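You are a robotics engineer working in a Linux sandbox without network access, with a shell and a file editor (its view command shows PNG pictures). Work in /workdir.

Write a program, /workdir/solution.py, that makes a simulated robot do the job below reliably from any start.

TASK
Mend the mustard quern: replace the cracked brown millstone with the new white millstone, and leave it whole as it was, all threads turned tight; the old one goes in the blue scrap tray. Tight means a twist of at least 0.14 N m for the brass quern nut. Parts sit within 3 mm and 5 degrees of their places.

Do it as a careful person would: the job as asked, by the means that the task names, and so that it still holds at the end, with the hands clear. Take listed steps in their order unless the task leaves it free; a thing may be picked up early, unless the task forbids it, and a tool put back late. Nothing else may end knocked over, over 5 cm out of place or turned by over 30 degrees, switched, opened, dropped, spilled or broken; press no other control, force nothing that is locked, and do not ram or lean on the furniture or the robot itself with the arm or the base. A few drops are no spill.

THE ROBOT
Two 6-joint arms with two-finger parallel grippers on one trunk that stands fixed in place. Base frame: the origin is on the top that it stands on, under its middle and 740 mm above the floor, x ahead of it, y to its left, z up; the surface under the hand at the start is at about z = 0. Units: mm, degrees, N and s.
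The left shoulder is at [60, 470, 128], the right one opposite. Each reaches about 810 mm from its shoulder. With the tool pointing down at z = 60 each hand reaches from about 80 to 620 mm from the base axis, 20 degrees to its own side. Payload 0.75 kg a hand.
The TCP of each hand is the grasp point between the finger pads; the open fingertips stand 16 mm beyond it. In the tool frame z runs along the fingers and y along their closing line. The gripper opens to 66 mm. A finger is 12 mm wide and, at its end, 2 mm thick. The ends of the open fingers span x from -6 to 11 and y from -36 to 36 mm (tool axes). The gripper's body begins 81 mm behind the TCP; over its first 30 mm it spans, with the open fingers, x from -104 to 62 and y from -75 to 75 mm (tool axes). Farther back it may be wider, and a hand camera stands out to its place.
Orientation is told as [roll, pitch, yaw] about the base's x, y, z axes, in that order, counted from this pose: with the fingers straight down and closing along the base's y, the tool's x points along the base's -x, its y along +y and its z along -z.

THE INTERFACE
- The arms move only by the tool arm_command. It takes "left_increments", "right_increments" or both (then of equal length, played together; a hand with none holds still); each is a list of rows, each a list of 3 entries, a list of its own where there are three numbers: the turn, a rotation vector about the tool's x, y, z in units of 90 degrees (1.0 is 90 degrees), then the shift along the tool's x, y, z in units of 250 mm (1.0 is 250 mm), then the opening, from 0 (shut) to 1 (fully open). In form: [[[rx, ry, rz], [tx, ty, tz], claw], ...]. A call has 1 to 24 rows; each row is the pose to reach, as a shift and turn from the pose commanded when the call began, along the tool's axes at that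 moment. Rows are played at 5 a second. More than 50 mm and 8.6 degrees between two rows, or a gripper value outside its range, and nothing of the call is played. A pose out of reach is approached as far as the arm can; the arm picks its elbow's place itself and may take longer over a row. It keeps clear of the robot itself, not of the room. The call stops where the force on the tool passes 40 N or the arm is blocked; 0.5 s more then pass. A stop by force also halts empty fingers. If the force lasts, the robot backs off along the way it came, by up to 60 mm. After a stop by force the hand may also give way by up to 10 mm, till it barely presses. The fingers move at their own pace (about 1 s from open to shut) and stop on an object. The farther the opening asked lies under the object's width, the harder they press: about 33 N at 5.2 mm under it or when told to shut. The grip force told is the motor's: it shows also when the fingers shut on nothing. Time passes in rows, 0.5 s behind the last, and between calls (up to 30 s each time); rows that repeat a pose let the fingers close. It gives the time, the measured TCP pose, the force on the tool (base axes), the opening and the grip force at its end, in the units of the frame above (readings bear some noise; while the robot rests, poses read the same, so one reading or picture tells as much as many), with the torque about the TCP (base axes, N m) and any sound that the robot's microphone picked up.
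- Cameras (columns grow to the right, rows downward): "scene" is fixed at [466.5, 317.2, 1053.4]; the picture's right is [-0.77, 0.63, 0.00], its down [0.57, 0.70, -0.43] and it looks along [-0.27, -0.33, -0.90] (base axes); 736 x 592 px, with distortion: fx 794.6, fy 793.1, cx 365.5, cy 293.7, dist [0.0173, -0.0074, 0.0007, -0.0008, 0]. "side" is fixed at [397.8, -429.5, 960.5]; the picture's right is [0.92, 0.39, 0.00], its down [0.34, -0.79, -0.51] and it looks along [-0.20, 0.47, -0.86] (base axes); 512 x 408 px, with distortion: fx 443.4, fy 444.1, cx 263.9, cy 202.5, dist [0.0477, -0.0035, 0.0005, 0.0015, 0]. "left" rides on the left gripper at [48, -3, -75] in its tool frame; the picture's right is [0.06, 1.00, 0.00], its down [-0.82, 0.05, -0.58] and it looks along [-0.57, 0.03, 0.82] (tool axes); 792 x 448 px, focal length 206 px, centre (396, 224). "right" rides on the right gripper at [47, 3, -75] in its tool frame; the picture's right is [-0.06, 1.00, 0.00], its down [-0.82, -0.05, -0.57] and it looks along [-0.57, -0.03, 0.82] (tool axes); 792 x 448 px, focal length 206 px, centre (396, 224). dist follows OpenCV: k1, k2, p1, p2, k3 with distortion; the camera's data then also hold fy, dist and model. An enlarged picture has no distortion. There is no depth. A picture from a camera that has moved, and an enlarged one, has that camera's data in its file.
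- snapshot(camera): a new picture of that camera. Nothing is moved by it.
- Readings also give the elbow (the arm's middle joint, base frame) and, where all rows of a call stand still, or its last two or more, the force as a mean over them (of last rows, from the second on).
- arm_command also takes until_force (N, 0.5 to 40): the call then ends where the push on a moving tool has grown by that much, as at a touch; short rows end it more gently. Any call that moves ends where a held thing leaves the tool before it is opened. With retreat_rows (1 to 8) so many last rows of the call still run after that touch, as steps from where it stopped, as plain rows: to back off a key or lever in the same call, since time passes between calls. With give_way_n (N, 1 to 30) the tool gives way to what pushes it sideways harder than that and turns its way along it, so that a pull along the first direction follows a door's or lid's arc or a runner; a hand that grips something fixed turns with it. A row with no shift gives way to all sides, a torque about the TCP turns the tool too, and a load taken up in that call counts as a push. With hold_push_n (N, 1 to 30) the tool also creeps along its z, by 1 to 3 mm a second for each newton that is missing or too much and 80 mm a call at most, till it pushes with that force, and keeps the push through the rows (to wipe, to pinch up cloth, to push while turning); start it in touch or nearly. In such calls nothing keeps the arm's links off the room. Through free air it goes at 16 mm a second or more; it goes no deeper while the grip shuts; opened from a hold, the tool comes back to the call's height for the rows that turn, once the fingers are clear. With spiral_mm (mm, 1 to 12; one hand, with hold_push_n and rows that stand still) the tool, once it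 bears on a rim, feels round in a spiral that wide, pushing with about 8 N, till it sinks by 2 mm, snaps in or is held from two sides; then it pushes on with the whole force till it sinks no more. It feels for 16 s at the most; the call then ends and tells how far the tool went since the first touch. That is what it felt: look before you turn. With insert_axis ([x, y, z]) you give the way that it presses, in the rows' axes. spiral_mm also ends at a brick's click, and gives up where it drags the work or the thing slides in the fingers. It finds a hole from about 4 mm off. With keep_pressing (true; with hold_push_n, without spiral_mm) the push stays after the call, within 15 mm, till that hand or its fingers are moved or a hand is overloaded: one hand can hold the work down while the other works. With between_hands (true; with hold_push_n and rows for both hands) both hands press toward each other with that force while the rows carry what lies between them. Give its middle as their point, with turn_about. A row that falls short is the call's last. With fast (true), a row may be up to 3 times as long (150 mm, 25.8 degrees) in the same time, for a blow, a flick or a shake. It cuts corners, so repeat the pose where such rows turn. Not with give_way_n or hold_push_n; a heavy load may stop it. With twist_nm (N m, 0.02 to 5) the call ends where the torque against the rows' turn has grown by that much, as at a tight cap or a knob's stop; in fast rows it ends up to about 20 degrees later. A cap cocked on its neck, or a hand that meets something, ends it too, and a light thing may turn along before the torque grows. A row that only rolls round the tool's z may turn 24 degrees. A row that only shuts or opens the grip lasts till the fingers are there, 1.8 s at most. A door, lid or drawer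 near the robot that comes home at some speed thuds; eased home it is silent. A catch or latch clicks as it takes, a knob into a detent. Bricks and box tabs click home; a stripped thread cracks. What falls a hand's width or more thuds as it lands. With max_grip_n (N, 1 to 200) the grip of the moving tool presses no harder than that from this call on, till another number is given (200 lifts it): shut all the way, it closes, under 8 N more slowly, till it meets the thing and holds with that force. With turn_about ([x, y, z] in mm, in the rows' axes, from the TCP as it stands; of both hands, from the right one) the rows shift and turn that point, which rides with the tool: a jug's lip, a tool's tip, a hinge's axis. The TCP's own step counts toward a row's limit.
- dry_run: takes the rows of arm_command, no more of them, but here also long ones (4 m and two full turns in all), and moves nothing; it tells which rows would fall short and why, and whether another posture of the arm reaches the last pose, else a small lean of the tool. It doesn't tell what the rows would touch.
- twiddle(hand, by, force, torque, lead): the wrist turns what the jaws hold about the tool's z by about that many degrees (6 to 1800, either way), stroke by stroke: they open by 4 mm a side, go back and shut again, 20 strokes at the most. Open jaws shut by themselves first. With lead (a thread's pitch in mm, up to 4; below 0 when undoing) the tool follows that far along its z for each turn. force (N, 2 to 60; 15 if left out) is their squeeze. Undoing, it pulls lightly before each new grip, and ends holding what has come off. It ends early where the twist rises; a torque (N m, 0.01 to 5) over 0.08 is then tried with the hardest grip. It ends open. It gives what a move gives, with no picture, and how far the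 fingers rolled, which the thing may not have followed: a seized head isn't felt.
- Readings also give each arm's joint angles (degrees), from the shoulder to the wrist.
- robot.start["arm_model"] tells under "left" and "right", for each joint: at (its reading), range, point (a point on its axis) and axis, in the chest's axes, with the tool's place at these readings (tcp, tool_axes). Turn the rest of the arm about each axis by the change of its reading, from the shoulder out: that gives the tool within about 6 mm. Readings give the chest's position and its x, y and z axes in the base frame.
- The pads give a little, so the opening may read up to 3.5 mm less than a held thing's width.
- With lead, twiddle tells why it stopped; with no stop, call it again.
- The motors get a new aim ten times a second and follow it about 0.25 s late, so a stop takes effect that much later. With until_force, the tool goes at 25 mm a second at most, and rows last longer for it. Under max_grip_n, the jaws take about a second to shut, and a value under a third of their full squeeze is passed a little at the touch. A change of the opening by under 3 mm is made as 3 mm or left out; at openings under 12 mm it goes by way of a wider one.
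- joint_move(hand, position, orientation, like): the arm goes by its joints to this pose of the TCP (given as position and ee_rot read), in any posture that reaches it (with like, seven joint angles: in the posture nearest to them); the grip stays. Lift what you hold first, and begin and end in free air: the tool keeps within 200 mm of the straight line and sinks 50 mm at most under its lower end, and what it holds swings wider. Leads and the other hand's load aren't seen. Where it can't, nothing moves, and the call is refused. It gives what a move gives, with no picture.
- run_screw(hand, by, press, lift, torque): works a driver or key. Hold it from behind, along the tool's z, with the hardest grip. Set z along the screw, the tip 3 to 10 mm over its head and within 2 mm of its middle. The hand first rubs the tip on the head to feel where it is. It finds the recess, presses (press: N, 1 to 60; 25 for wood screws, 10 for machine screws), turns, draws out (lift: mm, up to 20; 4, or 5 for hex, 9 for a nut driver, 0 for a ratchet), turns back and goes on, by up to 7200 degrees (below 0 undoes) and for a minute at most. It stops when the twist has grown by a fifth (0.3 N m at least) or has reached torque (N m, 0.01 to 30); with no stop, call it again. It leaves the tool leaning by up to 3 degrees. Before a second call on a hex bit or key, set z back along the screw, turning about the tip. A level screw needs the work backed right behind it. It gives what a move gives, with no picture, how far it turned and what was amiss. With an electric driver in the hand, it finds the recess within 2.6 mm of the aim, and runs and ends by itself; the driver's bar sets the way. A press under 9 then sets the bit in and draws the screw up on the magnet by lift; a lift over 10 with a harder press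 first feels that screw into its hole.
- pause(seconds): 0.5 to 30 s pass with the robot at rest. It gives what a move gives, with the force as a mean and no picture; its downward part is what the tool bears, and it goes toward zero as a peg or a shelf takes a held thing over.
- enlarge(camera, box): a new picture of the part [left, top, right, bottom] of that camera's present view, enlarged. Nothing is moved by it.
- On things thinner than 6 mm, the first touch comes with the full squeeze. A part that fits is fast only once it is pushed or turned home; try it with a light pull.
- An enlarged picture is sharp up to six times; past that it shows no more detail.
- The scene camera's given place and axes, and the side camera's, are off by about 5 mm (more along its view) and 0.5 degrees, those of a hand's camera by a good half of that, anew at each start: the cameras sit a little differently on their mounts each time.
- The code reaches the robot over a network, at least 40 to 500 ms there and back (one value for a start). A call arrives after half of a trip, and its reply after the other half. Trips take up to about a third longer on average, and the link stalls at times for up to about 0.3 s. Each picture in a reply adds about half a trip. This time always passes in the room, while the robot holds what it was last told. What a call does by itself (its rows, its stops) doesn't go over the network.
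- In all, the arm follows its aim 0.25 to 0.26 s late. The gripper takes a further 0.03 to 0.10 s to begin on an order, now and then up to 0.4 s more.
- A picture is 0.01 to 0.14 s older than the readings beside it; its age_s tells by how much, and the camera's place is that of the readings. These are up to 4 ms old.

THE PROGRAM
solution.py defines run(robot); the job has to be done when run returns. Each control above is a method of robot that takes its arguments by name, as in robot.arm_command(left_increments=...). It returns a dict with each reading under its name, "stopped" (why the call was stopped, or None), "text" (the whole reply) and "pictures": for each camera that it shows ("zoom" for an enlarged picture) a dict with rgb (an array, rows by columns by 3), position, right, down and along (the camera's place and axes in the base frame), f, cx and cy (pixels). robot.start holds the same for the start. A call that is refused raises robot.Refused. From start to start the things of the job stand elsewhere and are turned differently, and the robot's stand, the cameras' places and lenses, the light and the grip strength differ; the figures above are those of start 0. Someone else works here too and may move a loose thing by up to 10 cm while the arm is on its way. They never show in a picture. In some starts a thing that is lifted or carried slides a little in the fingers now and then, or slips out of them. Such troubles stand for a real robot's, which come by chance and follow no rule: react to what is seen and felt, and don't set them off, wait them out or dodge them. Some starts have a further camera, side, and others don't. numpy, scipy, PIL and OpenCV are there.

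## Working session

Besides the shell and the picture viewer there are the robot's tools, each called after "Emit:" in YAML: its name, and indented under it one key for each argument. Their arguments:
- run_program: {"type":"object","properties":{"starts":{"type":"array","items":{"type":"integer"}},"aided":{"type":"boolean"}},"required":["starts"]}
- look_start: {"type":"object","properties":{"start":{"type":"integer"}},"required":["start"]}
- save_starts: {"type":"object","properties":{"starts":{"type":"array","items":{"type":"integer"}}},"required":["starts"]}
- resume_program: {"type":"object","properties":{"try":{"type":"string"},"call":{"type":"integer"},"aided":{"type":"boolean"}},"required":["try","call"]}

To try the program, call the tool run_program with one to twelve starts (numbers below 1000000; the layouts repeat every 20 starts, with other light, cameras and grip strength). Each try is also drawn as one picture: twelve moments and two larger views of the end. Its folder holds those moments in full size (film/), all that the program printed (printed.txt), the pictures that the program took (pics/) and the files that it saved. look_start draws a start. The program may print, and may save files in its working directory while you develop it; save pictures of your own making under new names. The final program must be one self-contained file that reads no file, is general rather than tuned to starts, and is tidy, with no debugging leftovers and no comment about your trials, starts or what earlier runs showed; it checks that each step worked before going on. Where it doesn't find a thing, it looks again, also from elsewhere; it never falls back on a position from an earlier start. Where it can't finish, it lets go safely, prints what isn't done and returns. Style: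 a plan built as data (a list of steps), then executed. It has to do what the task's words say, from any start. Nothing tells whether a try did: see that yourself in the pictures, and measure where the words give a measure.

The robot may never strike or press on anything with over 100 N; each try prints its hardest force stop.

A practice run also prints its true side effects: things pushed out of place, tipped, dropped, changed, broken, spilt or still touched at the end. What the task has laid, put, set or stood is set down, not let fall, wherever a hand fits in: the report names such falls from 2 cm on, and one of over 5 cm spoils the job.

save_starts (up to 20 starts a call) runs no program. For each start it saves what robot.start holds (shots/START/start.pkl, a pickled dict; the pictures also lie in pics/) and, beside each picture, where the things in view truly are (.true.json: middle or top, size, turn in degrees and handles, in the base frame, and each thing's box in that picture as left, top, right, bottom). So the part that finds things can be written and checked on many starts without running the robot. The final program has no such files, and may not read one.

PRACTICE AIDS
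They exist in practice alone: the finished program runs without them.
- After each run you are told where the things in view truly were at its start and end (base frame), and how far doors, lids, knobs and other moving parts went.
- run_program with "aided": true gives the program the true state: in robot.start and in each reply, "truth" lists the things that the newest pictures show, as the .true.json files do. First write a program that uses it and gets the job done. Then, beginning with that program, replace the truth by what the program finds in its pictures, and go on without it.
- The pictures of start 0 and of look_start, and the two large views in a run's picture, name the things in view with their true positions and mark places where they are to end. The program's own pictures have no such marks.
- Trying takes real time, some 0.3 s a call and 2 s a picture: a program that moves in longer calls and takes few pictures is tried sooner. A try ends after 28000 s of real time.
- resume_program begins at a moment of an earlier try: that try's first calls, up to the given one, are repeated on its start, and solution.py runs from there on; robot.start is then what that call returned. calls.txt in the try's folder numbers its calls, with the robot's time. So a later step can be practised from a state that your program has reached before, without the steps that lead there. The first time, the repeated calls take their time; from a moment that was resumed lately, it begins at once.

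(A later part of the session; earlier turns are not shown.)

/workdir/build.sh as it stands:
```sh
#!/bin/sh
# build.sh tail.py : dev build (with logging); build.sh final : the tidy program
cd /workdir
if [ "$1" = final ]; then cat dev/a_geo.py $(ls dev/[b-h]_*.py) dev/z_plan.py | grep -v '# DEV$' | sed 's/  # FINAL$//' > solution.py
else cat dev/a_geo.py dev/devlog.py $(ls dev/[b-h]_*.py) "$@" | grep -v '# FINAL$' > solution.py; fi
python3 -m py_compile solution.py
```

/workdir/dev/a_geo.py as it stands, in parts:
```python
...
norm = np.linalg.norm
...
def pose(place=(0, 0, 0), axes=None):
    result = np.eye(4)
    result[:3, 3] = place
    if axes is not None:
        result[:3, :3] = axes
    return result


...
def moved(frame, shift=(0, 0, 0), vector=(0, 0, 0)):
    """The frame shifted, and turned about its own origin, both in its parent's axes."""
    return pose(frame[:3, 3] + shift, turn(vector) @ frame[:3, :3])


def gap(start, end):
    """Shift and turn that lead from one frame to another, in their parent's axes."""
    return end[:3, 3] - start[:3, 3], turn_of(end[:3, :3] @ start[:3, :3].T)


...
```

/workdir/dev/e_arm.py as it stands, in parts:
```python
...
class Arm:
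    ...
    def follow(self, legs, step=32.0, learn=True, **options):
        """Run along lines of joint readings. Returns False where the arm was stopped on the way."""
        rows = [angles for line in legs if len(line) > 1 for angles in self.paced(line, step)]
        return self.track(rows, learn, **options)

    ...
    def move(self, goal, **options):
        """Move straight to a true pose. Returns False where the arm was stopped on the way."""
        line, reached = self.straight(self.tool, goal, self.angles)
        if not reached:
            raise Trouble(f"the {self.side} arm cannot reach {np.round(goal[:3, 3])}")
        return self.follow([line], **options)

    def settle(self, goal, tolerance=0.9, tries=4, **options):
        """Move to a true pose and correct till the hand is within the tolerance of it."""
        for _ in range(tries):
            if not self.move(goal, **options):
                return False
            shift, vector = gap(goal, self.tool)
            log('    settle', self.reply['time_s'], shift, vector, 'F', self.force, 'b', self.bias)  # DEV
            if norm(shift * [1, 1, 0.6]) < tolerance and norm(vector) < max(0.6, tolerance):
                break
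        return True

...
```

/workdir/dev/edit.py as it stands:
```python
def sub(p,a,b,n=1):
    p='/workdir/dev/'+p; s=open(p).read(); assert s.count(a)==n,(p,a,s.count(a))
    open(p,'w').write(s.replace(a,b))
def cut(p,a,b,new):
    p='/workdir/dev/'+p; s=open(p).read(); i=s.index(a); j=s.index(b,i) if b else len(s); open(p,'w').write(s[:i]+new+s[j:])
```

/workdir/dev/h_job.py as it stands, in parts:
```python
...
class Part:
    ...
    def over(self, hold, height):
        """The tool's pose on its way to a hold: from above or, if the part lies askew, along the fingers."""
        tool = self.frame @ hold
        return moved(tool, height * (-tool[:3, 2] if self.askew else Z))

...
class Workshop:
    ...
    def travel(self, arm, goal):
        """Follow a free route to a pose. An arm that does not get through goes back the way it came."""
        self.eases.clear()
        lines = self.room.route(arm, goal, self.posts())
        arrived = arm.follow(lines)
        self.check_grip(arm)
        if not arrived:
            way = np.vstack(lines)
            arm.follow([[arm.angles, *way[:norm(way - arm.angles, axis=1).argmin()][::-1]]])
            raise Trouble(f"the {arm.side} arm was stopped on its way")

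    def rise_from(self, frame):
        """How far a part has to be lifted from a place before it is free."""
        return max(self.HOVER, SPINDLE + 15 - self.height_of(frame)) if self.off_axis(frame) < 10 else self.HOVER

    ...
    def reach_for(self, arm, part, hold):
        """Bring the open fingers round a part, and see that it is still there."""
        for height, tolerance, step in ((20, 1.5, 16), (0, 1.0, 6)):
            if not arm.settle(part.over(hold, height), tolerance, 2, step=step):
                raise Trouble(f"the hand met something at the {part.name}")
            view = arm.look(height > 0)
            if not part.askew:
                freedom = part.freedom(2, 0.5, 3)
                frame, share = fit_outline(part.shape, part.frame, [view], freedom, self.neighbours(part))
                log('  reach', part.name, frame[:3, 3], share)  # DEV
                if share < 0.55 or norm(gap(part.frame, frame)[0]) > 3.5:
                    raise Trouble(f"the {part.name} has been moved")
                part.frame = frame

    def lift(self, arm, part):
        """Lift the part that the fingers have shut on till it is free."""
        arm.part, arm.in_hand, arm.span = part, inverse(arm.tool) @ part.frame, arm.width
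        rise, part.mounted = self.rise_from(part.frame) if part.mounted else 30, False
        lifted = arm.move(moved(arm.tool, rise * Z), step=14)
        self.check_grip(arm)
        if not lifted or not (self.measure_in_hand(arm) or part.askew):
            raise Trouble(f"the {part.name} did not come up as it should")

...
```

View /workdir/runs/073_start431/film.png

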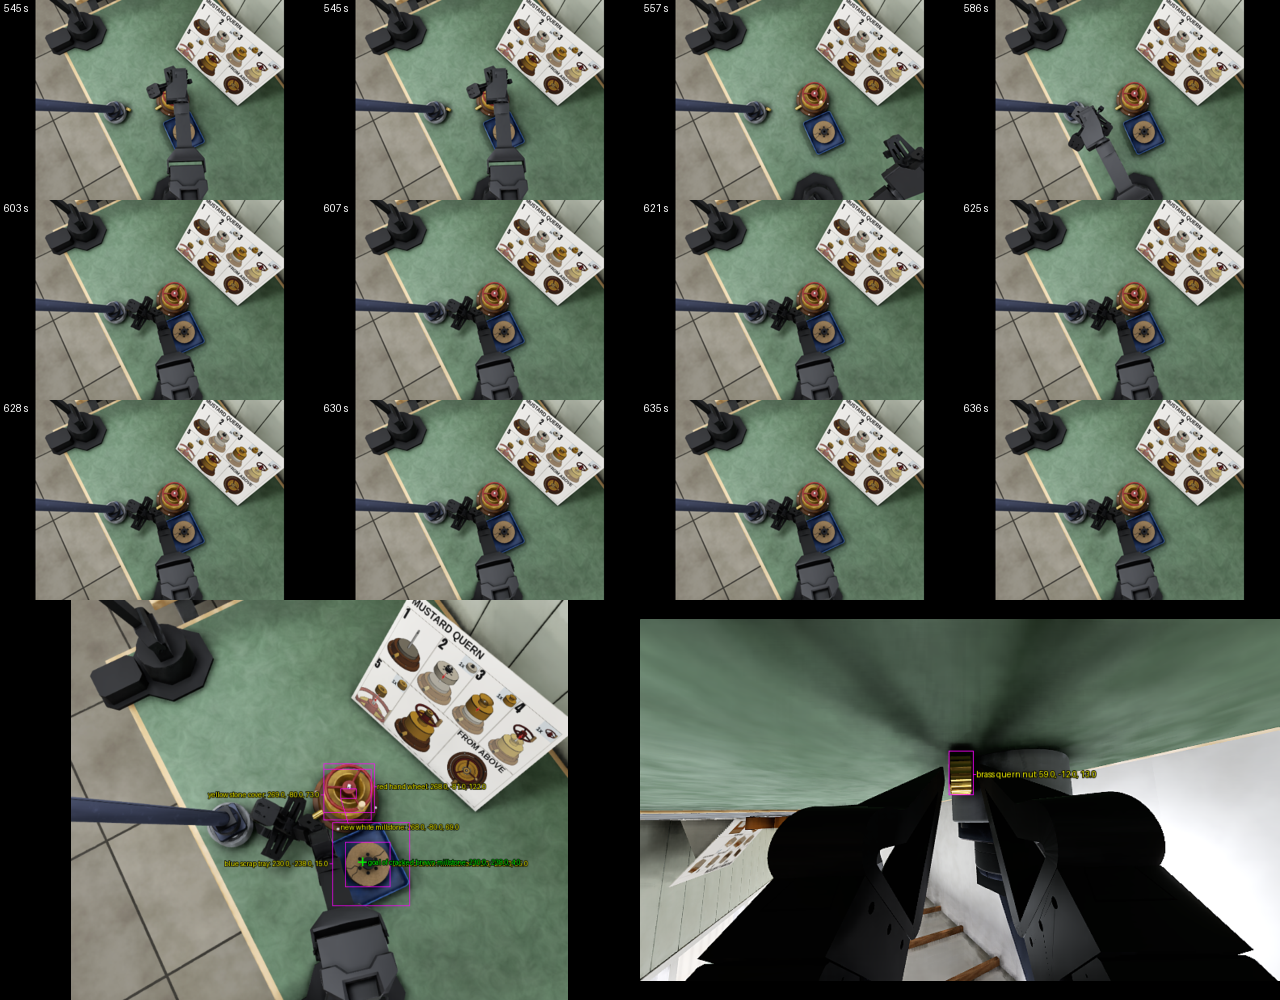

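```bash
cd /workdir; python3 - <<'E'
exec(open('/workdir/dev/edit.py').read())
sub('h_job.py','''            way = np.vstack(lines)
            arm.follow([[arm.angles, *way[:norm(way - arm.angles, axis=1).argmin()][::-1]]])
''','''            way = np.vstack(lines)
            passed = way[:norm(way - arm.angles, axis=1).argmin()]
            if len(passed):
                arm.follow([[arm.angles, *passed[::-1]]])
            else:
                arm.draw_back(self.HOVER)
''')
sub('h_job.py','''            if not arm.settle(part.over(hold, height), tolerance, 2, step=step):
                raise''','''            goal = part.over(hold, height)
            if not arm.settle(goal, tolerance, 2, step=step) and norm(gap(goal, arm.tool)[0]) > 3.5:
                part.pinches = [pinch for pinch in part.pinches if pinch[0] is not hold]
                arm.draw_back(self.HOVER)
                raise''')
sub('h_job.py','''        lifted = arm.move(moved(arm.tool, rise * Z), step=14)
''','''        lifted = arm.move(moved(arm.tool, rise * Z), step=14) or part.askew and arm.draw_back(rise)
''')
sub('e_arm.py','''    def settle(self, goal''','''    def draw_back(self, distance):
        """Move back along the fingers. Returns False where the arm was stopped on the way."""
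        return self.move(self.tool @ pose(-distance * Z), step=14)

    def settle(self, goal''')
E
./build.sh dev/z_plan.py
```

```text
(no output)
```

Emit:
resume_program:
  try: "069_start431"
  call: 258
  aided: true

```text
start 431: the program ran to its end; ended at 1179 s after 263 calls; force stops 0; side effects: none; picture: runs/074_start431/film.png
truly, at the start (base frame, mm): new white millstone middle [212.0, 221.0, 21.0], turned -50.0 degrees; yellow stone cover middle [268.0, -80.0, 73.0], turned -90.0 degrees; red hand wheel middle [268.0, -81.0, 122.0], turned -90.0 degrees; brass quern nut middle [268.0, -80.0, 133.0], turned -90.0 degrees; cracked brown millstone middle [268.0, -80.0, 69.0], turned -90.0 degrees; quern scrap top [230.0, -239.0, 4.0], turned -95.0 degrees; blue scrap tray middle [230.0, -239.0, 15.0], turned -95.0 degrees; quern leaflet middle [565.0, -31.0, 133.0], turned -76.0 degrees
truly, at the end (base frame, mm): new white millstone middle [268.0, -80.0, 69.0], turned -90.0 degrees; yellow stone cover middle [269.0, -80.0, 73.0], turned -90.0 degrees; red hand wheel middle [268.0, -81.0, 122.0], turned -91.0 degrees; brass quern nut middle [268.0, -80.0, 133.0], turned -70.0 degrees; cracked brown millstone middle [232.0, -238.0, 25.0], turned -120.0 degrees; quern scrap top [230.0, -238.0, 4.0], turned -95.0 degrees; blue scrap tray middle [230.0, -238.0, 15.0], turned -95.0 degrees
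start the nut on its thread: the thread did not take the nut
start the nut on its thread: the thread did not take the nut
The quern is mended.
```

```bash
cd /workdir; grep -v '^  view\|  look\|  spot\|^    \|route' runs/074_start431/log.txt | cut -c1-190 | head -70
```

```text
mast [ 2.89 -7.1  -0.  ]
##### start the nut on its thread
  resync [-1.12 -0.52 -0.18] [0.14 0.18 0.22]
  trace [ 66. -28.  15.]
  lies brass nut [ 56.79 -26.62  12.8 ] 89.84 mounted False askew True
  TRUTH NEW 268,-80,69 y-90 t0 | COV 269,-80,73 y-90 t0 | WHL 268,-81,122 y-91 t0 | NUT 59,-15,14 y-54 t90 | OLD 232,-238,25 y-120 t0 |
  pinch 1 9 4 -62.61 right w 12 lean 49 rel 90 stance 43 room 3.34
  STOP 603.0 tool [ 70.43 -33.71  26.05] w 21.4 0.1 F [-0.2 -0.4  1.3] [-0.03, -0.06, 0.01]  right hand out of reach, approached as far as the arm can: row 4 (row 4: the arm would meet the r
gripped 604.9 tool [ 70.54 -33.61  26.05] w 13.5 30.9 F [ 0.3 -0.9  0.2] [-0.02, -0.03, 0.04] 
  TRUTH NEW 268,-80,69 y-90 t0 | COV 269,-80,73 y-90 t0 | WHL 268,-81,122 y-91 t0 | NUT 59,-14,14 y-54 t90 | OLD 232,-238,25 y-120 t0 |
  STOP 605.9 tool [ 70.53 -33.52  26.16] w 13.5 31.2 F [-0.8 -0.8 -0.7] [-0.03, -0.01, -0.02]  right hand out of reach, approached as far as the arm can: row 1 (row 1: the arm would meet the
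  resync [-0.77  0.84 -1.21] [-0.11  0.01  0.26]
  in hand brass nut [-1.18  7.52 22.19] [-3.59 95.31 51.35] 0.93
  in hand brass nut [-1.3   7.23 22.93] [-7.5  39.7   3.59] 1.0
  surface 1.0
letting go 627.6 tool [ -14.87 -247.11   27.46] w 13.5 30.7 F [-1.8  0.   3.4] [-0.04, -0.12, -0.11] 
  TRUTH NEW 268,-80,69 y-90 t0 | COV 269,-80,73 y-90 t0 | WHL 268,-81,122 y-91 t0 | NUT -2,-234,14 y-52 t137 | OLD 232,-238,25 y-120 t0 |
  trace [  -6. -248.   15.]
  lies brass nut [  -9.57 -244.83    1.03] 2.25 mounted False askew False
  TRUTH NEW 268,-80,69 y-90 t0 | COV 269,-80,73 y-90 t0 | WHL 268,-81,122 y-91 t0 | NUT -10,-237,7 y-43 t180 | OLD 232,-238,25 y-120 t0 |
  examine brass nut [  -9.34 -245.7     1.57] -64.01 0.0 0.9
  reach brass nut [  -9.36 -246.15    2.19] 0.9
  reach brass nut [  -9.65 -246.26    1.93] 0.89
gripped 693.5 tool [  -9.84 -245.84   20.23] w 26.8 30.9 F [-1.2  2.7 -0.1] [0.01, 0.01, -0.01] 
  TRUTH NEW 268,-80,69 y-90 t0 | COV 269,-80,73 y-90 t0 | WHL 268,-81,122 y-91 t0 | NUT -10,-237,7 y-43 t180 | OLD 232,-238,25 y-120 t0 |
  in hand brass nut [ 0.92  0.2  18.07] [ 0.03 -1.22  0.  ] 1.0
  in hand brass nut [ 0.87  0.09 17.98] [ 1.6  -0.31  0.01] 0.99
over 713.5 tool [271.89 -88.64 159.39] w 26.8 31.3 F [1.7 3.5 1.8] [-0.07, 0.1, -0.01] 
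  TRUTH NEW 268,-80,69 y-90 t0 | COV 269,-80,73 y-90 t0 | WHL 268,-81,122 y-91 t0 | NUT 267,-78,145 y42 t178 | OLD 232,-238,25 y-120 t0 |
  in hand brass nut [ 0.87  0.06 18.08] [ 0.41 -0.38  0.  ] 0.98
lowered 137.2 716.3 tool [272.05 -87.22 157.02] w 26.8 30.7 F [1.1 1.7 9.9] [-0.09, 0.04, -0.02] 
  TRUTH NEW 268,-80,69 y-90 t0 | COV 269,-80,73 y-90 t0 | WHL 268,-81,122 y-91 t0 | NUT 267,-78,143 y42 t178 | OLD 232,-238,25 y-120 t0 |
  in hand brass nut [ 0.84  0.03 18.09] [ 1.17 -0.54  0.01] 0.98
lowered 137.2 726.1 tool [270.88 -87.17 157.  ] w 26.8 31.0 F [-1.4 -2.4 10.3] [-0.07, 0.01, 0.0] 
  TRUTH NEW 268,-80,69 y-90 t0 | COV 269,-80,73 y-90 t0 | WHL 268,-81,122 y-91 t0 | NUT 266,-78,143 y42 t179 | OLD 232,-238,25 y-120 t0 |
  in hand brass nut [ 0.88  0.17 17.9 ] [ 0.45 -0.85  0.  ] 0.97
lowered 137.1 736.1 tool [271.18 -87.04 156.79] w 26.8 30.5 F [-0.7 -2.9 11.5] [0.01, 0.02, 0.04] 
  TRUTH NEW 268,-80,69 y-90 t0 | COV 269,-80,73 y-90 t0 | WHL 268,-81,122 y-91 t0 | NUT 266,-78,143 y42 t178 | OLD 232,-238,25 y-120 t0 |
pulled 0.8 742.7 tool [271.63 -91.81 157.1 ] w 26.6 31.3 F [-2.7 -5.3 -2. ] [0.08, -0.04, 0.02] 
  TRUTH WHL 268,-81,122 y-91 t0 | NUT 267,-82,144 y-176 t178 |
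pulled 4.6 743.9 tool [271.54 -91.4  160.94] w 26.6 30.6 F [-2.6 -4.6 -1.6] [0.07, -0.1, 0.01] 
  TRUTH WHL 268,-81,122 y-91 t0 | NUT 267,-82,148 y-176 t177 |
!!! TROUBLE the thread did not take the nut 
  TRUTH NEW 268,-80,69 y-90 t0 | COV 269,-80,73 y-90 t0 | WHL 268,-81,122 y-91 t0 | NUT 267,-82,148 y-176 t177 | OLD 232,-238,25 y-120 t0 |
== STATE c345 call 345
  in hand brass nut [ 1.13  0.2  17.41] [-0.73 -2.58 -0.03] 0.98
over 766.1 tool [272.2  -89.13 159.17] w 26.6 30.9 F [-0.4  0.  -0.4] [-0.04, 0.02, 0.02] 
  TRUTH NEW 268,-80,69 y-90 t0 | COV 269,-80,73 y-90 t0 | WHL 268,-81,122 y-91 t0 | NUT 266,-79,146 y44 t179 | OLD 232,-238,25 y-120 t0 |
  in hand brass nut [ 1.21  0.24 17.23] [-0.02 -0.45 -0.  ] 0.99
lowered 137.1 769.1 tool [272.35 -87.83 156.17] w 26.6 30.6 F [-0.4 -0.7  9.8] [-0.16, 0.06, 0.03] 
  TRUTH NEW 268,-80,69 y-90 t0 | COV 269,-80,73 y-90 t0 | WHL 268,-81,122 y-91 t0 | NUT 267,-78,143 y44 t178 | OLD 232,-238,25 y-120 t0 |
  in hand brass nut [ 1.22  0.25 17.16] [ 1.03 -0.61  0.01] 0.98
lowered 137.2 779.1 tool [272.29 -88.16 156.18] w 26.6 30.8 F [-1.4 -4.4  8.4] [0.05, -0.06, -0.02] 
  TRUTH NEW 268,-80,69 y-90 t0 | COV 269,-80,73 y-90 t0 | WHL 268,-81,122 y-91 t0 | NUT 267,-78,143 y45 t179 | OLD 232,-238,25 y-120 t0 |
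lowered 127.1 788.5 tool [274.12 -90.02 146.06] w 26.6 31.5 F [ 0.7 -1.   6.4] [-0.05, 0.16, 0.02] 
  TRUTH NEW 268,-80,69 y-90 t0 | COV 269,-80,73 y-90 t0 | WHL 268,-81,122 y-91 t0 | NUT 268,-79,133 y45 t179 | OLD 232,-238,25 y-120 t0 |
pulled 4.9 793.6 tool [271.69 -88.96 150.49] w 25.0 31.2 F [-0.5 -0.4 -3.7] [0.1, -0.08, 0.02] 
  TRUTH WHL 268,-81,122 y-91 t0 | NUT 268,-80,138 y-162 t178 |
  in hand brass nut [-1.31  0.16 16.22] [ 5.08 -0.41 -0.11] 0.99
  surface 1.0
letting go 812.7 tool [ 421.6  -220.5    17.96] w 25.0 32.0 F [-0.4 -1.   4.4] [0.02, 0.04, 0.01] 
  TRUTH COV 269,-80,73 y-90 t0 | WHL 268,-81,122 y-91 t0 | NUT 417,-206,7 y-23 t180 | OLD 232,-238,25 y-120 t0 |
  examine brass nut [ 421.75 -218.87    1.36] -59.94 0.0 0.89
!!! TROUBLE the thread did not take the nut 
  TRUTH NEW 268,-80,69 y-90 t0 | COV 269,-80,73 y-90 t0 | WHL 268,-81,122 y-91 t0 | NUT 417,-206,7 y-23 t180 | OLD 232,-238,25 y-120 t0 |
== STATE c376 call 376
  pinch 6 150 44 -65.02 right w 26 lean 30 rel 150 stance 96 room 2.51
gripped 839.5 tool [ 425.58 -227.3    19.02] w 26.6 30.8 F [ 1.2 -0.5 -0.2] [-0.01, -0.1, -0.05] 
  TRUTH NEW 268,-80,69 y-90 t0 | COV 269,-80,73 y-90 t0 | WHL 268,-81,122 y-91 t0 | NUT 418,-205,7 y-22 t180 | OLD 232,-238,25 y-120 t0 |
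  in hand brass nut [7.31 0.62 6.34] [  87.28 -151.39  -11.28] 0.89
```

```bash
cd /workdir; ./build.sh final; wc -l solution.py; awk 'length>120' solution.py | wc -l; grep -n 'DEV\|FINAL\|log(\|truth\|keep_view\|tell(\|open(\|pickle' solution.py; python3 -m pyflakes solution.py 2>&1 | head; cp solution.py dev/fallback_v5.py.txt; sed -n 1,330p solution.py
```

```text
2247 solution.py
0
159:    logs = np.log(rgb + 6.0)
205:        light = np.log(view.rgb @ np.float32([0.3, 0.45, 0.25]) + 5)
972:        light = np.log((rgb[..., 1] + 6) / (colour[1] + 6))
python3.13: No module named pyflakes
"""Replace the cracked millstone of the mustard quern.

The scene camera maps the table's grain and finds the things on it. The hand cameras locate
themselves on that map, which calibrates the arms, and measure every part before it is gripped
and again in the fingers. The job itself is the list that make_plan() returns.
"""
from contextlib import suppress
from functools import lru_cache
from itertools import accumulate, product

import cv2
import numpy as np
from scipy.optimize import least_squares
from scipy.spatial import cKDTree
from scipy.spatial.transform import Rotation

# ---------------------------------------------------------------- geometry

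X, Y, Z = np.eye(3)
DOWN = np.diag([-1.0, 1.0, -1.0])
norm = np.linalg.norm


def turn(vector):
    """Rotation matrix of a rotation vector in degrees."""
    return cv2.Rodrigues(np.radians(np.asarray(vector, float)))[0]


def turn_of(matrix):
    """Rotation vector in degrees of a rotation matrix or a pose."""
    return Rotation.from_matrix(matrix[:3, :3]).as_rotvec(degrees=True)


def pose(place=(0, 0, 0), axes=None):
    result = np.eye(4)
    result[:3, 3] = place
    if axes is not None:
        result[:3, :3] = axes
    return result


def inverse(frame):
    return pose(-frame[:3, :3].T @ frame[:3, 3], frame[:3, :3].T)


def carry(frame, points):
    """Points given in a frame, in that frame's parent."""
    return np.asarray(points, float) @ frame[:3, :3].T + frame[:3, 3]


def moved(frame, shift=(0, 0, 0), vector=(0, 0, 0)):
    """The frame shifted, and turned about its own origin, both in its parent's axes."""
    return pose(frame[:3, 3] + shift, turn(vector) @ frame[:3, :3])


def gap(start, end):
    """Shift and turn that lead from one frame to another, in their parent's axes."""
    return end[:3, 3] - start[:3, 3], turn_of(end[:3, :3] @ start[:3, :3].T)


def between(start, end, share):
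    shift, vector = gap(start, end)
    return moved(start, shift * share, vector * share)


def heading(degrees):
    return np.array([np.cos(np.radians(degrees)), np.sin(np.radians(degrees)), 0.0])


def bearing(vector):
    return float(np.degrees(np.arctan2(vector[1], vector[0])))


def wrap(degrees, period=360.0):
    return (degrees + period / 2) % period - period / 2


def tilt_of(frame):
    return float(np.degrees(np.arccos(np.clip(frame[2, 2], -1, 1))))


def upright(place, yaw=0.0):
    return pose(place, turn(Z * yaw))


def pointing_down(place, yaw=0.0):
    return pose(place, turn(Z * yaw) @ DOWN)


def attitudes(count):
    """Frames whose z axes are spread evenly over all directions, from straight up to straight down."""
    return [pose(axes=turn(np.degrees(np.arccos(1 - 2 * k / (count - 1))) * heading(137.5 * k))) for k in range(count)]


def blur(image, sigma):
    return cv2.GaussianBlur(np.asarray(image, np.float32), (0, 0), sigma)


def disc(radius):
    size = 2 * int(round(radius)) + 1
    return cv2.getStructuringElement(cv2.MORPH_ELLIPSE, (size, size))


def sample(image, pixels):
    """Bilinear samples of an image; zero outside it."""
    pixels = np.asarray(pixels, np.float32)
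    if pixels.ndim == 2 and len(pixels) > 30000:
        return np.concatenate([sample(image, half) for half in np.array_split(pixels, 2)])
    grid = pixels if pixels.ndim == 3 else pixels[None]
    values = cv2.remap(image, grid[..., 0], grid[..., 1], cv2.INTER_LINEAR)
    return values if pixels.ndim == 3 else values[0]


class View:
    """A picture with its camera; frame is the camera's pose (right, down, along)."""

    def __init__(self, picture):
        self.rgb = np.asarray(picture["rgb"], np.float32)
        axes = np.array([picture["right"], picture["down"], picture["along"]], float).T
        self.frame = pose(picture["position"], Rotation.from_matrix(axes).as_matrix())
        self.focal = np.array([picture["f"], picture.get("fy", picture["f"])], float)
        self.centre = np.array([picture["cx"], picture["cy"]], float) - 0.5
        self.dist = np.array(picture.get("dist", np.zeros(5)), float)
        self.size = np.array(self.rgb.shape[1::-1])
        self.clear = np.ones(self.rgb.shape[:2], np.float32)

    @property
    def place(self):
        return self.frame[:3, 3]

    def project(self, points, frame=None):
        local = carry(inverse(self.frame if frame is None else frame), points)
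        depth = np.maximum(local[..., 2], 1e-3)
        x, y = np.clip(local[..., 0] / depth, -20, 20), np.clip(local[..., 1] / depth, -20, 20)
        if self.dist.any():
            k1, k2, p1, p2, k3 = self.dist
            r = np.minimum(x * x + y * y, 1.5)
            gain = 1 + r * (k1 + r * (k2 + r * k3))
            x, y = (x * gain + 2 * p1 * x * y + p2 * (r + 2 * x * x),
                    y * gain + 2 * p2 * x * y + p1 * (r + 2 * y * y))
        return np.stack([x, y], -1) * self.focal + self.centre

    def inside(self, pixels, margin=0):
        return np.all((pixels >= margin) & (pixels <= self.size - 1 - margin), axis=-1)

    def hide(self, points):
        """Mark what lies behind a convex body as not seen."""
        cv2.fillConvexPoly(self.clear, cv2.convexHull(self.project(points).astype(np.int32)), 0)

    def scale_at(self, point):
        """Pixels to the millimetre at a point."""
        return self.focal[0] / max(float((point - self.place) @ self.frame[:3, 2]), 1.0)


# ---------------------------------------------------------------- the table's grain

def tint(rgb):
    """Log ratios red/green and blue/green, which do not change with the brightness."""
    logs = np.log(rgb + 6.0)
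    return np.stack([logs[..., 0] - logs[..., 1], logs[..., 2] - logs[..., 1]], -1)


def table_colour(view):
    """The table's colour in a picture: that of the commonest green."""
    rgb = blur(view.rgb, 2)[::3, ::3].reshape(-1, 3)
    tints = tint(rgb)
    green = (rgb[:, 1] > 45) & (tints.sum(1) < -0.22) & (tints.max(1) < 0.12) & (tints.min(1) > -0.75)
    if green.sum() < 50:
        return np.array([90.0, 130.0, 105.0])
    middle = np.median(tints[green], axis=0)
    for _ in range(3):
        near = green & (norm(tints - middle, axis=1) < 0.12)
        if near.sum() < 25:
            return np.median(rgb[green], axis=0)
        middle = tints[near].mean(0)
    return np.median(rgb[near], axis=0)


def table_mask(view, colour):
    rgb = blur(view.rgb, 1.2)
    change = tint(rgb) - tint(colour)
    return ((norm(change, axis=-1) < 0.2) & (change.sum(-1) < 0.25)
            & (rgb[..., 1] > 0.35 * colour[1])).astype(np.float32) * view.clear


class TableMap:
    """The grain of the table top from above, one cell to the millimetre, and where the table has been seen bare."""

    LOW, HIGH = np.array([-200, -620]), np.array([720, 620])
    PATCH = 24

    def __init__(self):
        x, y = np.meshgrid(*(np.arange(a, b, dtype=float) for a, b in zip(self.LOW, self.HIGH)), indexing="ij")
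        self.points = np.stack([x, y, np.zeros_like(x)], -1)
        self.total, self.weight, self.bare = np.zeros((3, *x.shape), np.float32)

    def flatten(self, view, mask):
        """The picture's grain laid on the map, and how much each cell of it can be trusted."""
        pixels = view.project(self.points).astype(np.float32)
        across = np.gradient(pixels, axis=0), np.gradient(pixels, axis=1)
        area = np.abs(across[0][..., 0] * across[1][..., 1] - across[0][..., 1] * across[1][..., 0])
        detail = area / (np.sqrt((across[0] ** 2).sum(-1) + (across[1] ** 2).sum(-1)) + 1e-6)
        seen = ((sample(mask, pixels) > 0.99) & (detail > 0.22)).astype(np.uint8)
        seen = cv2.erode(cv2.morphologyEx(seen, cv2.MORPH_CLOSE, disc(2)), disc(5)).astype(np.float32)
        light = np.log(view.rgb @ np.float32([0.3, 0.45, 0.25]) + 5)
        light = np.where(area > 3, sample(blur(light, 1.0), pixels), sample(light, pixels))
        grain = (blur(light * seen, 1.1) / (blur(seen, 1.1) + 1e-4)
                 - blur(light * seen, 4) / (blur(seen, 4) + 1e-4)) * seen
        grain /= np.sqrt(blur(grain ** 2, 6) / (blur(seen, 6) + 1e-4) + 2e-5)
        return np.clip(grain, -2.5, 2.5), seen * np.minimum(area, 3)

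    def add(self, view):
        grain, trust = self.flatten(view, table_mask(view, table_colour(view)))
        self.total += grain * trust
        self.weight += trust
        self.bare += trust

    def was_bare(self, points):
        return sample(cv2.dilate(self.bare, disc(10)), (points[..., :2] - self.LOW)[..., ::-1]) > 0

    def spots(self, margin):
        """Points with a margin of bare table round them; for each, that table's width and how much of it is mapped."""
        bare = cv2.morphologyEx((self.bare > 0).astype(np.uint8), cv2.MORPH_CLOSE, disc(5))
        pieces = cv2.connectedComponents(np.pad(bare, 1))[1]
        top = pieces == 1 + np.argmax(np.bincount(pieces.ravel())[1:])
        width = cv2.distanceTransform(top.astype(np.uint8), cv2.DIST_L2, 5)[1:-1, 1:-1] + 5
        mapped = cv2.blur((self.weight > 0).astype(np.float32), (100, 100))
        return (values[::20, ::20][width[::20, ::20] > margin] for values in (self.points, width, mapped))

    def matches(self, grain, trust, reach, spacing):
        """Rows of (cell in the picture, cell on the map, likeness) for patches of the grain."""
        known = self.total / (self.weight + 1e-6)
        half, found = self.PATCH, []
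        share = cv2.blur(((trust > 0) & (self.weight > 0)).astype(np.float32), (2 * half, 2 * half))
        edge = half + reach
        for i in range(edge, grain.shape[0] - edge, spacing):
            for j in range(edge, grain.shape[1] - edge, spacing):
                if share[i, j] < 0.4:
                    continue
                patch = grain[i - half:i + half, j - half:j + half]
                power = patch ** 2
                score = cv2.matchTemplate(known[i - edge:i + edge, j - edge:j + edge], patch, cv2.TM_CCORR)
                score /= power.sum() + 1e-6
                a, b = np.unravel_index(np.argmax(score), score.shape)
                if min(a, b) == 0 or max(a, b) == 2 * reach or score[a, b] < 0.2:
                    continue
                shift = np.array([a + peak_offset(*score[a - 1:a + 2, b]), b + peak_offset(*score[a, b - 1:b + 2])])
                cells = np.arange(-half, half)
                middle = np.array([i, j]) + np.array([power.sum(1) @ cells, power.sum(0) @ cells]) / power.sum()
                found.append([*middle, *(middle + shift - reach), score[a, b]])
        return np.array(found).reshape(-1, 5)

    def locate(self, view, reach):
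        """Correct view.frame by the grain. Returns the fit's information matrix, or None."""
        mask, guess, information = table_mask(view, table_colour(view)), view.frame, None
        for _ in range(6):
            grain, trust = self.flatten(view, mask)
            found, keep = self.matches(grain, trust, reach, 20), None
            if len(found) >= 10:
                keep = cv2.findHomography(found[:, :2], found[:, 2:4], cv2.RANSAC,
                                          2.5 if reach > 8 else 1.2, maxIters=20000)[1]
            if keep is None or keep.sum() < 10:
                break
            found = found[keep.ravel() > 0]
            ground = np.zeros((len(found), 1))
            pixels = view.project(np.hstack([found[:, :2] + self.LOW, ground]))
            points = np.hstack([found[:, 2:4] + self.LOW, ground])
            rays = np.hstack([(pixels - view.centre) / view.focal, ground + 1])

            def misfit(change):
                frame = moved(view.frame, change[:3], change[3:])
                along = rays @ frame[:3, :3].T
                hits = frame[:3, 3] - along * (frame[2, 3] / np.minimum(along[:, 2:], -1e-3))
                return ((hits - points)[:, :2] * (np.minimum(found[:, 4:], 0.8) / 0.6) ** 2).ravel()

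            fit = least_squares(misfit, np.zeros(6), loss="soft_l1", f_scale=0.3)
            view.frame = moved(view.frame, fit.x[:3], fit.x[3:])
            travel = np.median(norm(found[:, 2:4] - found[:, :2], axis=1))
            if travel < 1.0 and keep.mean() > 0.5:
                information = fit.jac.T @ fit.jac / (6 * max(np.mean(fit.fun ** 2), 0.01))
                self.bare += trust
                break
            reach = 20 if reach > 20 else 6
        if information is None:
            view.frame = guess
        return information


def peak_offset(before, at, after):
    """Where a parabola through three neighbouring values peaks."""
    return np.clip(0.5 * (before - after) / np.minimum(before - 2 * at + after, -1e-9), -0.5, 0.5)


# ---------------------------------------------------------------- shapes and their outlines

def unit(vectors):
    return vectors / np.maximum(norm(vectors, axis=-1, keepdims=True), 1e-9)


def circle(radius, height, middle=(0.0, 0.0), spacing=2.5):
    """Points and tangents of a level circle."""
    angles = np.linspace(0, 2 * np.pi, max(12, int(2 * np.pi * radius / spacing)), endpoint=False)
    out = np.stack([np.cos(angles), np.sin(angles), 0 * angles], 1)
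    return out * radius + [*middle, height], np.cross(Z, out)


def line(start, end, spacing=2.5):
    start, end = np.asarray(start, float), np.asarray(end, float)
    count = max(2, int(norm(end - start) / spacing))
    shares = (np.arange(count)[:, None] + 0.5) / count
    return start + shares * (end - start), np.tile(unit(end - start), (count, 1))


def rod_flanks(start, end, radius, eye, spacing=2.5):
    """The two outlines of a round rod as seen from the eye."""
    start, end = np.asarray(start, float), np.asarray(end, float)
    axis = unit(end - start)
    toward = eye - start - axis * ((eye - start) @ axis)
    if norm(toward) < 1.5 * radius:
        return []
    share = radius / norm(toward)
    front, side = unit(toward) * share, np.cross(axis, unit(toward)) * np.sqrt(1 - share ** 2)
    return [line(start + radius * (front + s * side), end + radius * (front + s * side), spacing) for s in (-1, 1)]


class Turned:
    """A solid of revolution about z, standing on z = 0.

    section: its outline as (radius, height); rims: the circles that show as edges;
    walls: (radius, from, to) of the cylinders whose flanks show.
```

Emit:
run_program:
  starts: [452,453,454,455,456,457,458,459,460,461,462,463]

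```text
start 452: the program ran to its end; ended at 635 s after 285 calls; force stops 0; side effects: none; picture: runs/075_start452/film.png
truly, at the start (base frame, mm): new white millstone middle [72.0, -245.0, 21.0], turned 3.0 degrees; yellow stone cover middle [182.0, 30.0, 73.0], turned 90.0 degrees; red hand wheel middle [182.0, 31.0, 122.0], turned 90.0 degrees; brass quern nut middle [182.0, 30.0, 133.0], turned 90.0 degrees; cracked brown millstone middle [182.0, 30.0, 69.0], turned 90.0 degrees; quern scrap top [217.0, 269.0, 4.0], turned 122.0 degrees; blue scrap tray middle [217.0, 269.0, 15.0], turned 122.0 degrees
truly, at the end (base frame, mm): new white millstone middle [182.0, 30.0, 69.0], turned -30.0 degrees; yellow stone cover middle [182.0, 31.0, 73.0], turned 90.0 degrees; red hand wheel middle [182.0, 31.0, 122.0], turned 89.0 degrees; brass quern nut middle [182.0, 30.0, 133.0], turned 158.0 degrees; cracked brown millstone middle [219.0, 267.0, 25.0], turned 90.0 degrees; quern scrap top [218.0, 269.0, 4.0], turned 122.0 degrees; blue scrap tray middle [218.0, 269.0, 15.0], turned 122.0 degrees
The quern is mended.

start 453: the program ran to its end; ended at 670 s after 310 calls; force stops 0; side effects: none; picture: runs/075_start453/film.png
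truly, at the start (base frame, mm): new white millstone middle [306.0, -140.0, 21.0], turned -83.0 degrees; yellow stone cover middle [132.0, 30.0, 73.0], turned 90.0 degrees; red hand wheel middle [132.0, 31.0, 122.0], turned 90.0 degrees; brass quern nut middle [132.0, 30.0, 133.0], turned 90.0 degrees; quern scrap top [61.0, 244.0, 4.0], turned 62.0 degrees; blue scrap tray middle [61.0, 244.0, 15.0], turned 62.0 degrees
truly, at the end (base frame, mm): new white millstone middle [132.0, 30.0, 69.0], turned -91.0 degrees; yellow stone cover middle [132.0, 31.0, 73.0], turned 90.0 degrees; red hand wheel middle [132.0, 30.0, 122.0], turned 91.0 degrees; brass quern nut middle [132.0, 30.0, 133.0], turned 92.0 degrees; cracked brown millstone middle [61.0, 246.0, 25.0], turned 29.0 degrees; quern scrap top [61.0, 244.0, 4.0], turned 62.0 degrees
The quern is mended.

start 454: the program ran to its end; ended at 746 s after 347 calls; force stops 0; side effects: none; picture: runs/075_start454/film.png
truly, at the start (base frame, mm): new white millstone middle [254.0, 104.0, 21.0], turned 120.0 degrees; yellow stone cover middle [268.0, -80.0, 73.0], turned -90.0 degrees; red hand wheel middle [268.0, -81.0, 122.0], turned -90.0 degrees; brass quern nut middle [268.0, -80.0, 133.0], turned -90.0 degrees; cracked brown millstone middle [268.0, -80.0, 69.0], turned -90.0 degrees; quern scrap top [210.0, -274.0, 4.0], turned -95.0 degrees; blue scrap tray middle [210.0, -274.0, 15.0], turned -95.0 degrees; quern leaflet middle [540.0, 14.0, 133.0], turned -80.0 degrees
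truly, at the end (base frame, mm): new white millstone middle [268.0, -81.0, 69.0], turned 150.0 degrees; yellow stone cover middle [268.0, -80.0, 73.0], turned -90.0 degrees; red hand wheel middle [268.0, -81.0, 122.0], turned -91.0 degrees; brass quern nut middle [268.0, -80.0, 133.0], turned -166.0 degrees; cracked brown millstone middle [211.0, -272.0, 25.0], turned -90.0 degrees; quern scrap top [211.0, -274.0, 4.0], turned -95.0 degrees; blue scrap tray middle [211.0, -274.0, 15.0], turned -95.0 degrees
start the nut on its thread: the brass nut has been moved
The quern is mended.

start 455: the program ran to its end; ended at 834 s after 359 calls; force stops 0; side effects: none; picture: runs/075_start455/film.png
truly, at the start (base frame, mm): new white millstone middle [249.0, 217.0, 21.0], turned 61.0 degrees; yellow stone cover middle [268.0, -80.0, 73.0], turned -90.0 degrees; red hand wheel middle [268.0, -81.0, 122.0], turned -90.0 degrees; brass quern nut middle [268.0, -80.0, 133.0], turned -90.0 degrees; cracked brown millstone middle [268.0, -80.0, 69.0], turned -90.0 degrees; quern scrap top [219.0, -262.0, 4.0], turned -70.0 degrees; quern leaflet middle [504.0, -94.0, 133.0], turned -78.0 degrees; blue scrap tray middle [219.0, -262.0, 15.0], turned -70.0 degrees
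truly, at the end (base frame, mm): new white millstone middle [268.0, -80.0, 69.0], turned 90.0 degrees; yellow stone cover middle [269.0, -79.0, 73.0], turned -90.0 degrees; red hand wheel middle [268.0, -82.0, 122.0], turned -90.0 degrees; brass quern nut middle [268.0, -80.0, 133.0], turned -35.0 degrees; cracked brown millstone middle [221.0, -261.0, 25.0], turned -91.0 degrees; quern scrap top [220.0, -261.0, 4.0], turned -70.0 degrees; blue scrap tray middle [220.0, -261.0, 15.0], turned -70.0 degrees; quern leaflet middle [504.0, -94.0, 133.0], turned -78.0 degrees
take the hand wheel off: the hand wheel slipped out of the fingers
put the white millstone on: the white millstone has been moved
put the white millstone on: the white millstone slipped out of the fingers
The quern is mended.

start 456: the program ran to its end; ended at 695 s after 344 calls; force stops 0; side effects: none; picture: runs/075_start456/film.png
truly, at the start (base frame, mm): new white millstone middle [102.0, -261.0, 21.0], turned -50.0 degrees; yellow stone cover middle [132.0, -20.0, 73.0], turned 90.0 degrees; red hand wheel middle [132.0, -19.0, 122.0], turned 90.0 degrees; brass quern nut middle [132.0, -20.0, 133.0], turned 90.0 degrees; cracked brown millstone middle [132.0, -20.0, 69.0], turned 90.0 degrees; quern scrap top [195.0, 169.0, 4.0], turned 123.0 degrees
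truly, at the end (base frame, mm): new white millstone middle [132.0, -20.0, 69.0], turned -92.0 degrees; yellow stone cover middle [132.0, -20.0, 73.0], turned 90.0 degrees; red hand wheel middle [132.0, -19.0, 122.0], turned 90.0 degrees; brass quern nut middle [132.0, -20.0, 133.0], turned -6.0 degrees; cracked brown millstone middle [197.0, 167.0, 25.0], turned 30.0 degrees; quern scrap top [196.0, 169.0, 4.0], turned 123.0 degrees; blue scrap tray middle [196.0, 169.0, 15.0], turned 123.0 degrees
start the nut on its thread: the thread did not take the nut
The quern is mended.

start 457: the program ran to its end; ended at 748 s after 327 calls; force stops 0; side effects: none; picture: runs/075_start457/film.png
truly, at the start (base frame, mm): new white millstone middle [123.0, -280.0, 21.0], turned 55.0 degrees; yellow stone cover middle [132.0, -20.0, 73.0], turned 90.0 degrees; red hand wheel middle [132.0, -19.0, 122.0], turned 90.0 degrees; brass quern nut middle [132.0, -20.0, 133.0], turned 90.0 degrees; cracked brown millstone middle [132.0, -20.0, 69.0], turned 90.0 degrees; quern scrap top [67.0, 224.0, 4.0], turned 68.0 degrees; blue scrap tray middle [67.0, 224.0, 15.0], turned 68.0 degrees
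truly, at the end (base frame, mm): new white millstone middle [132.0, -20.0, 69.0], turned -32.0 degrees; yellow stone cover middle [132.0, -20.0, 73.0], turned 90.0 degrees; red hand wheel middle [132.0, -19.0, 122.0], turned 90.0 degrees; brass quern nut middle [132.0, -20.0, 133.0], turned 73.0 degrees; cracked brown millstone middle [70.0, 224.0, 25.0], turned 29.0 degrees; quern scrap top [67.0, 224.0, 4.0], turned 68.0 degrees
The quern is mended.

start 458: the program ran to its end; ended at 716 s after 304 calls; force stops 0; side effects: none; picture: runs/075_start458/film.png
truly, at the start (base frame, mm): new white millstone middle [278.0, 152.0, 21.0], turned -147.0 degrees; yellow stone cover middle [268.0, -80.0, 73.0], turned -90.0 degrees; red hand wheel middle [268.0, -81.0, 122.0], turned -90.0 degrees; brass quern nut middle [268.0, -80.0, 133.0], turned -90.0 degrees; quern scrap top [142.0, -258.0, 4.0], turned -99.0 degrees; blue scrap tray middle [142.0, -258.0, 15.0], turned -99.0 degrees
truly, at the end (base frame, mm): new white millstone middle [268.0, -80.0, 69.0], turned -151.0 degrees; yellow stone cover middle [268.0, -79.0, 73.0], turned -90.0 degrees; red hand wheel middle [268.0, -81.0, 122.0], turned -89.0 degrees; brass quern nut middle [268.0, -80.0, 133.0], turned -28.0 degrees; cracked brown millstone middle [142.0, -256.0, 25.0], turned -90.0 degrees; quern scrap top [141.0, -257.0, 4.0], turned -99.0 degrees; blue scrap tray middle [141.0, -257.0, 15.0], turned -99.0 degrees
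The quern is mended.

start 459: the program ran to its end; ended at 671 s after 320 calls; force stops 0; side effects: none; picture: runs/075_start459/film.png
truly, at the start (base frame, mm): new white millstone middle [137.0, 125.0, 21.0], turned -80.0 degrees; yellow stone cover middle [268.0, 20.0, 73.0], turned -90.0 degrees; red hand wheel middle [268.0, 19.0, 122.0], turned -90.0 degrees; brass quern nut middle [268.0, 20.0, 133.0], turned -90.0 degrees; cracked brown millstone middle [268.0, 20.0, 69.0], turned -90.0 degrees; quern scrap top [231.0, -174.0, 4.0], turned -111.0 degrees; blue scrap tray middle [231.0, -174.0, 15.0], turned -111.0 degrees; quern leaflet middle [570.0, 64.0, 133.0], turned -110.0 degrees
truly, at the end (base frame, mm): new white millstone middle [268.0, 19.0, 69.0], turned -89.0 degrees; yellow stone cover middle [269.0, 21.0, 73.0], turned -90.0 degrees; red hand wheel middle [268.0, 19.0, 122.0], turned -91.0 degrees; brass quern nut middle [268.0, 20.0, 133.0], turned -25.0 degrees; cracked brown millstone middle [234.0, -173.0, 25.0], turned -90.0 degrees; quern scrap top [232.0, -173.0, 4.0], turned -111.0 degrees; blue scrap tray middle [232.0, -173.0, 15.0], turned -111.0 degrees
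take the hand wheel off: the hand wheel slipped out of the fingers
The quern is mended.

start 460: the program ran to its end; ended at 949 s after 361 calls; force stops 0; side effects: none; picture: runs/075_start460/film.png
truly, at the start (base frame, mm): new white millstone middle [147.0, -279.0, 21.0], turned 156.0 degrees; yellow stone cover middle [182.0, -70.0, 73.0], turned 90.0 degrees; red hand wheel middle [182.0, -69.0, 122.0], turned 90.0 degrees; brass quern nut middle [182.0, -70.0, 133.0], turned 90.0 degrees; quern scrap top [233.0, 105.0, 4.0], turned 60.0 degrees
truly, at the end (base frame, mm): new white millstone middle [182.0, -69.0, 69.0], turned 150.0 degrees; yellow stone cover middle [183.0, -68.0, 73.0], turned 90.0 degrees; red hand wheel middle [182.0, -69.0, 122.0], turned 94.0 degrees; brass quern nut middle [-41.0, -76.0, 13.0], turned -7.0 degrees; cracked brown millstone middle [234.0, 102.0, 25.0], turned 120.0 degrees; quern scrap top [233.0, 104.0, 4.0], turned 60.0 degrees
start the nut on its thread: the brass nut slipped out of the fingers
start the nut on its thread: no hand can get at the brass nut
start the nut on its thread: no hand can get at the brass nut
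start the nut on its thread: no hand can get at the brass nut
start the nut on its thread: no hand can get at the brass nut
start the nut on its thread: no hand can get at the brass nut
start the nut on its thread: no hand can get at the brass nut
start the nut on its thread: no hand can get at the brass nut
start the nut on its thread: no hand can get at the brass nut
start the nut on its thread: no hand can get at the brass nut
Not done: start the nut on its thread; turn the nut tight; take the hands away

start 461: the program ran to its end; ended at 682 s after 334 calls; force stops 0; side effects: none; picture: runs/075_start461/film.png
truly, at the start (base frame, mm): new white millstone middle [349.0, 152.0, 21.0], turned -33.0 degrees; yellow stone cover middle [268.0, -80.0, 73.0], turned -90.0 degrees; red hand wheel middle [268.0, -81.0, 122.0], turned -90.0 degrees; brass quern nut middle [268.0, -80.0, 133.0], turned -90.0 degrees; cracked brown millstone middle [268.0, -80.0, 69.0], turned -90.0 degrees; quern scrap top [312.0, -268.0, 4.0], turned -67.0 degrees; blue scrap tray middle [312.0, -268.0, 15.0], turned -67.0 degrees; quern leaflet middle [579.0, -53.0, 133.0], turned -99.0 degrees
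truly, at the end (base frame, mm): new white millstone middle [269.0, -80.0, 69.0], turned -30.0 degrees; yellow stone cover middle [268.0, -81.0, 73.0], turned -90.0 degrees; red hand wheel middle [268.0, -82.0, 122.0], turned -91.0 degrees; brass quern nut middle [268.0, -80.0, 133.0], turned -56.0 degrees; cracked brown millstone middle [312.0, -267.0, 25.0], turned -121.0 degrees; quern scrap top [312.0, -268.0, 4.0], turned -67.0 degrees; blue scrap tray middle [312.0, -268.0, 15.0], turned -67.0 degrees
put the white millstone on: the white millstone does not sit as it should
The quern is mended.

start 462: the program ran to its end; ended at 646 s after 308 calls; force stops 0; side effects: none; picture: runs/075_start462/film.png
truly, at the start (base frame, mm): new white millstone middle [290.0, 202.0, 21.0], turned -172.0 degrees; yellow stone cover middle [218.0, 70.0, 73.0], turned -90.0 degrees; red hand wheel middle [218.0, 69.0, 122.0], turned -90.0 degrees; brass quern nut middle [218.0, 70.0, 133.0], turned -90.0 degrees; cracked brown millstone middle [218.0, 70.0, 69.0], turned -90.0 degrees; quern scrap top [185.0, -180.0, 4.0], turned -110.0 degrees; quern leaflet middle [483.0, 86.0, 133.0], turned -88.0 degrees; blue scrap tray middle [185.0, -180.0, 15.0], turned -110.0 degrees
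truly, at the end (base frame, mm): new white millstone middle [218.0, 69.0, 69.0], turned -149.0 degrees; yellow stone cover middle [218.0, 69.0, 73.0], turned -90.0 degrees; red hand wheel middle [218.0, 68.0, 122.0], turned -90.0 degrees; brass quern nut middle [218.0, 70.0, 133.0], turned 62.0 degrees; cracked brown millstone middle [188.0, -179.0, 25.0], turned -90.0 degrees; quern scrap top [186.0, -179.0, 4.0], turned -110.0 degrees; blue scrap tray middle [186.0, -179.0, 15.0], turned -110.0 degrees
start the nut on its thread: the brass nut slipped out of the fingers
The quern is mended.

start 463: the program ran to its end; ended at 597 s after 288 calls; force stops 0; side effects: none; picture: runs/075_start463/film.png
truly, at the start (base frame, mm): new white millstone middle [218.0, 174.0, 21.0], turned 178.0 degrees; yellow stone cover middle [168.0, 20.0, 73.0], turned -90.0 degrees; red hand wheel middle [168.0, 19.0, 122.0], turned -90.0 degrees; brass quern nut middle [168.0, 20.0, 133.0], turned -90.0 degrees; cracked brown millstone middle [168.0, 20.0, 69.0], turned -90.0 degrees; quern scrap top [197.0, -165.0, 4.0], turned -77.0 degrees; quern leaflet middle [444.0, -103.0, 133.0], turned -88.0 degrees; blue scrap tray middle [197.0, -165.0, 15.0], turned -77.0 degrees
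truly, at the end (base frame, mm): new white millstone middle [168.0, 20.0, 69.0], turned 150.0 degrees; yellow stone cover middle [169.0, 19.0, 73.0], turned -90.0 degrees; red hand wheel middle [168.0, 18.0, 122.0], turned -90.0 degrees; brass quern nut middle [168.0, 20.0, 133.0], turned 90.0 degrees; cracked brown millstone middle [197.0, -166.0, 25.0], turned -121.0 degrees; quern scrap top [197.0, -165.0, 4.0], turned -77.0 degrees; quern leaflet middle [444.0, -103.0, 133.0], turned -88.0 degrees; blue scrap tray middle [197.0, -165.0, 15.0], turned -77.0 degrees
The quern is mended.
```

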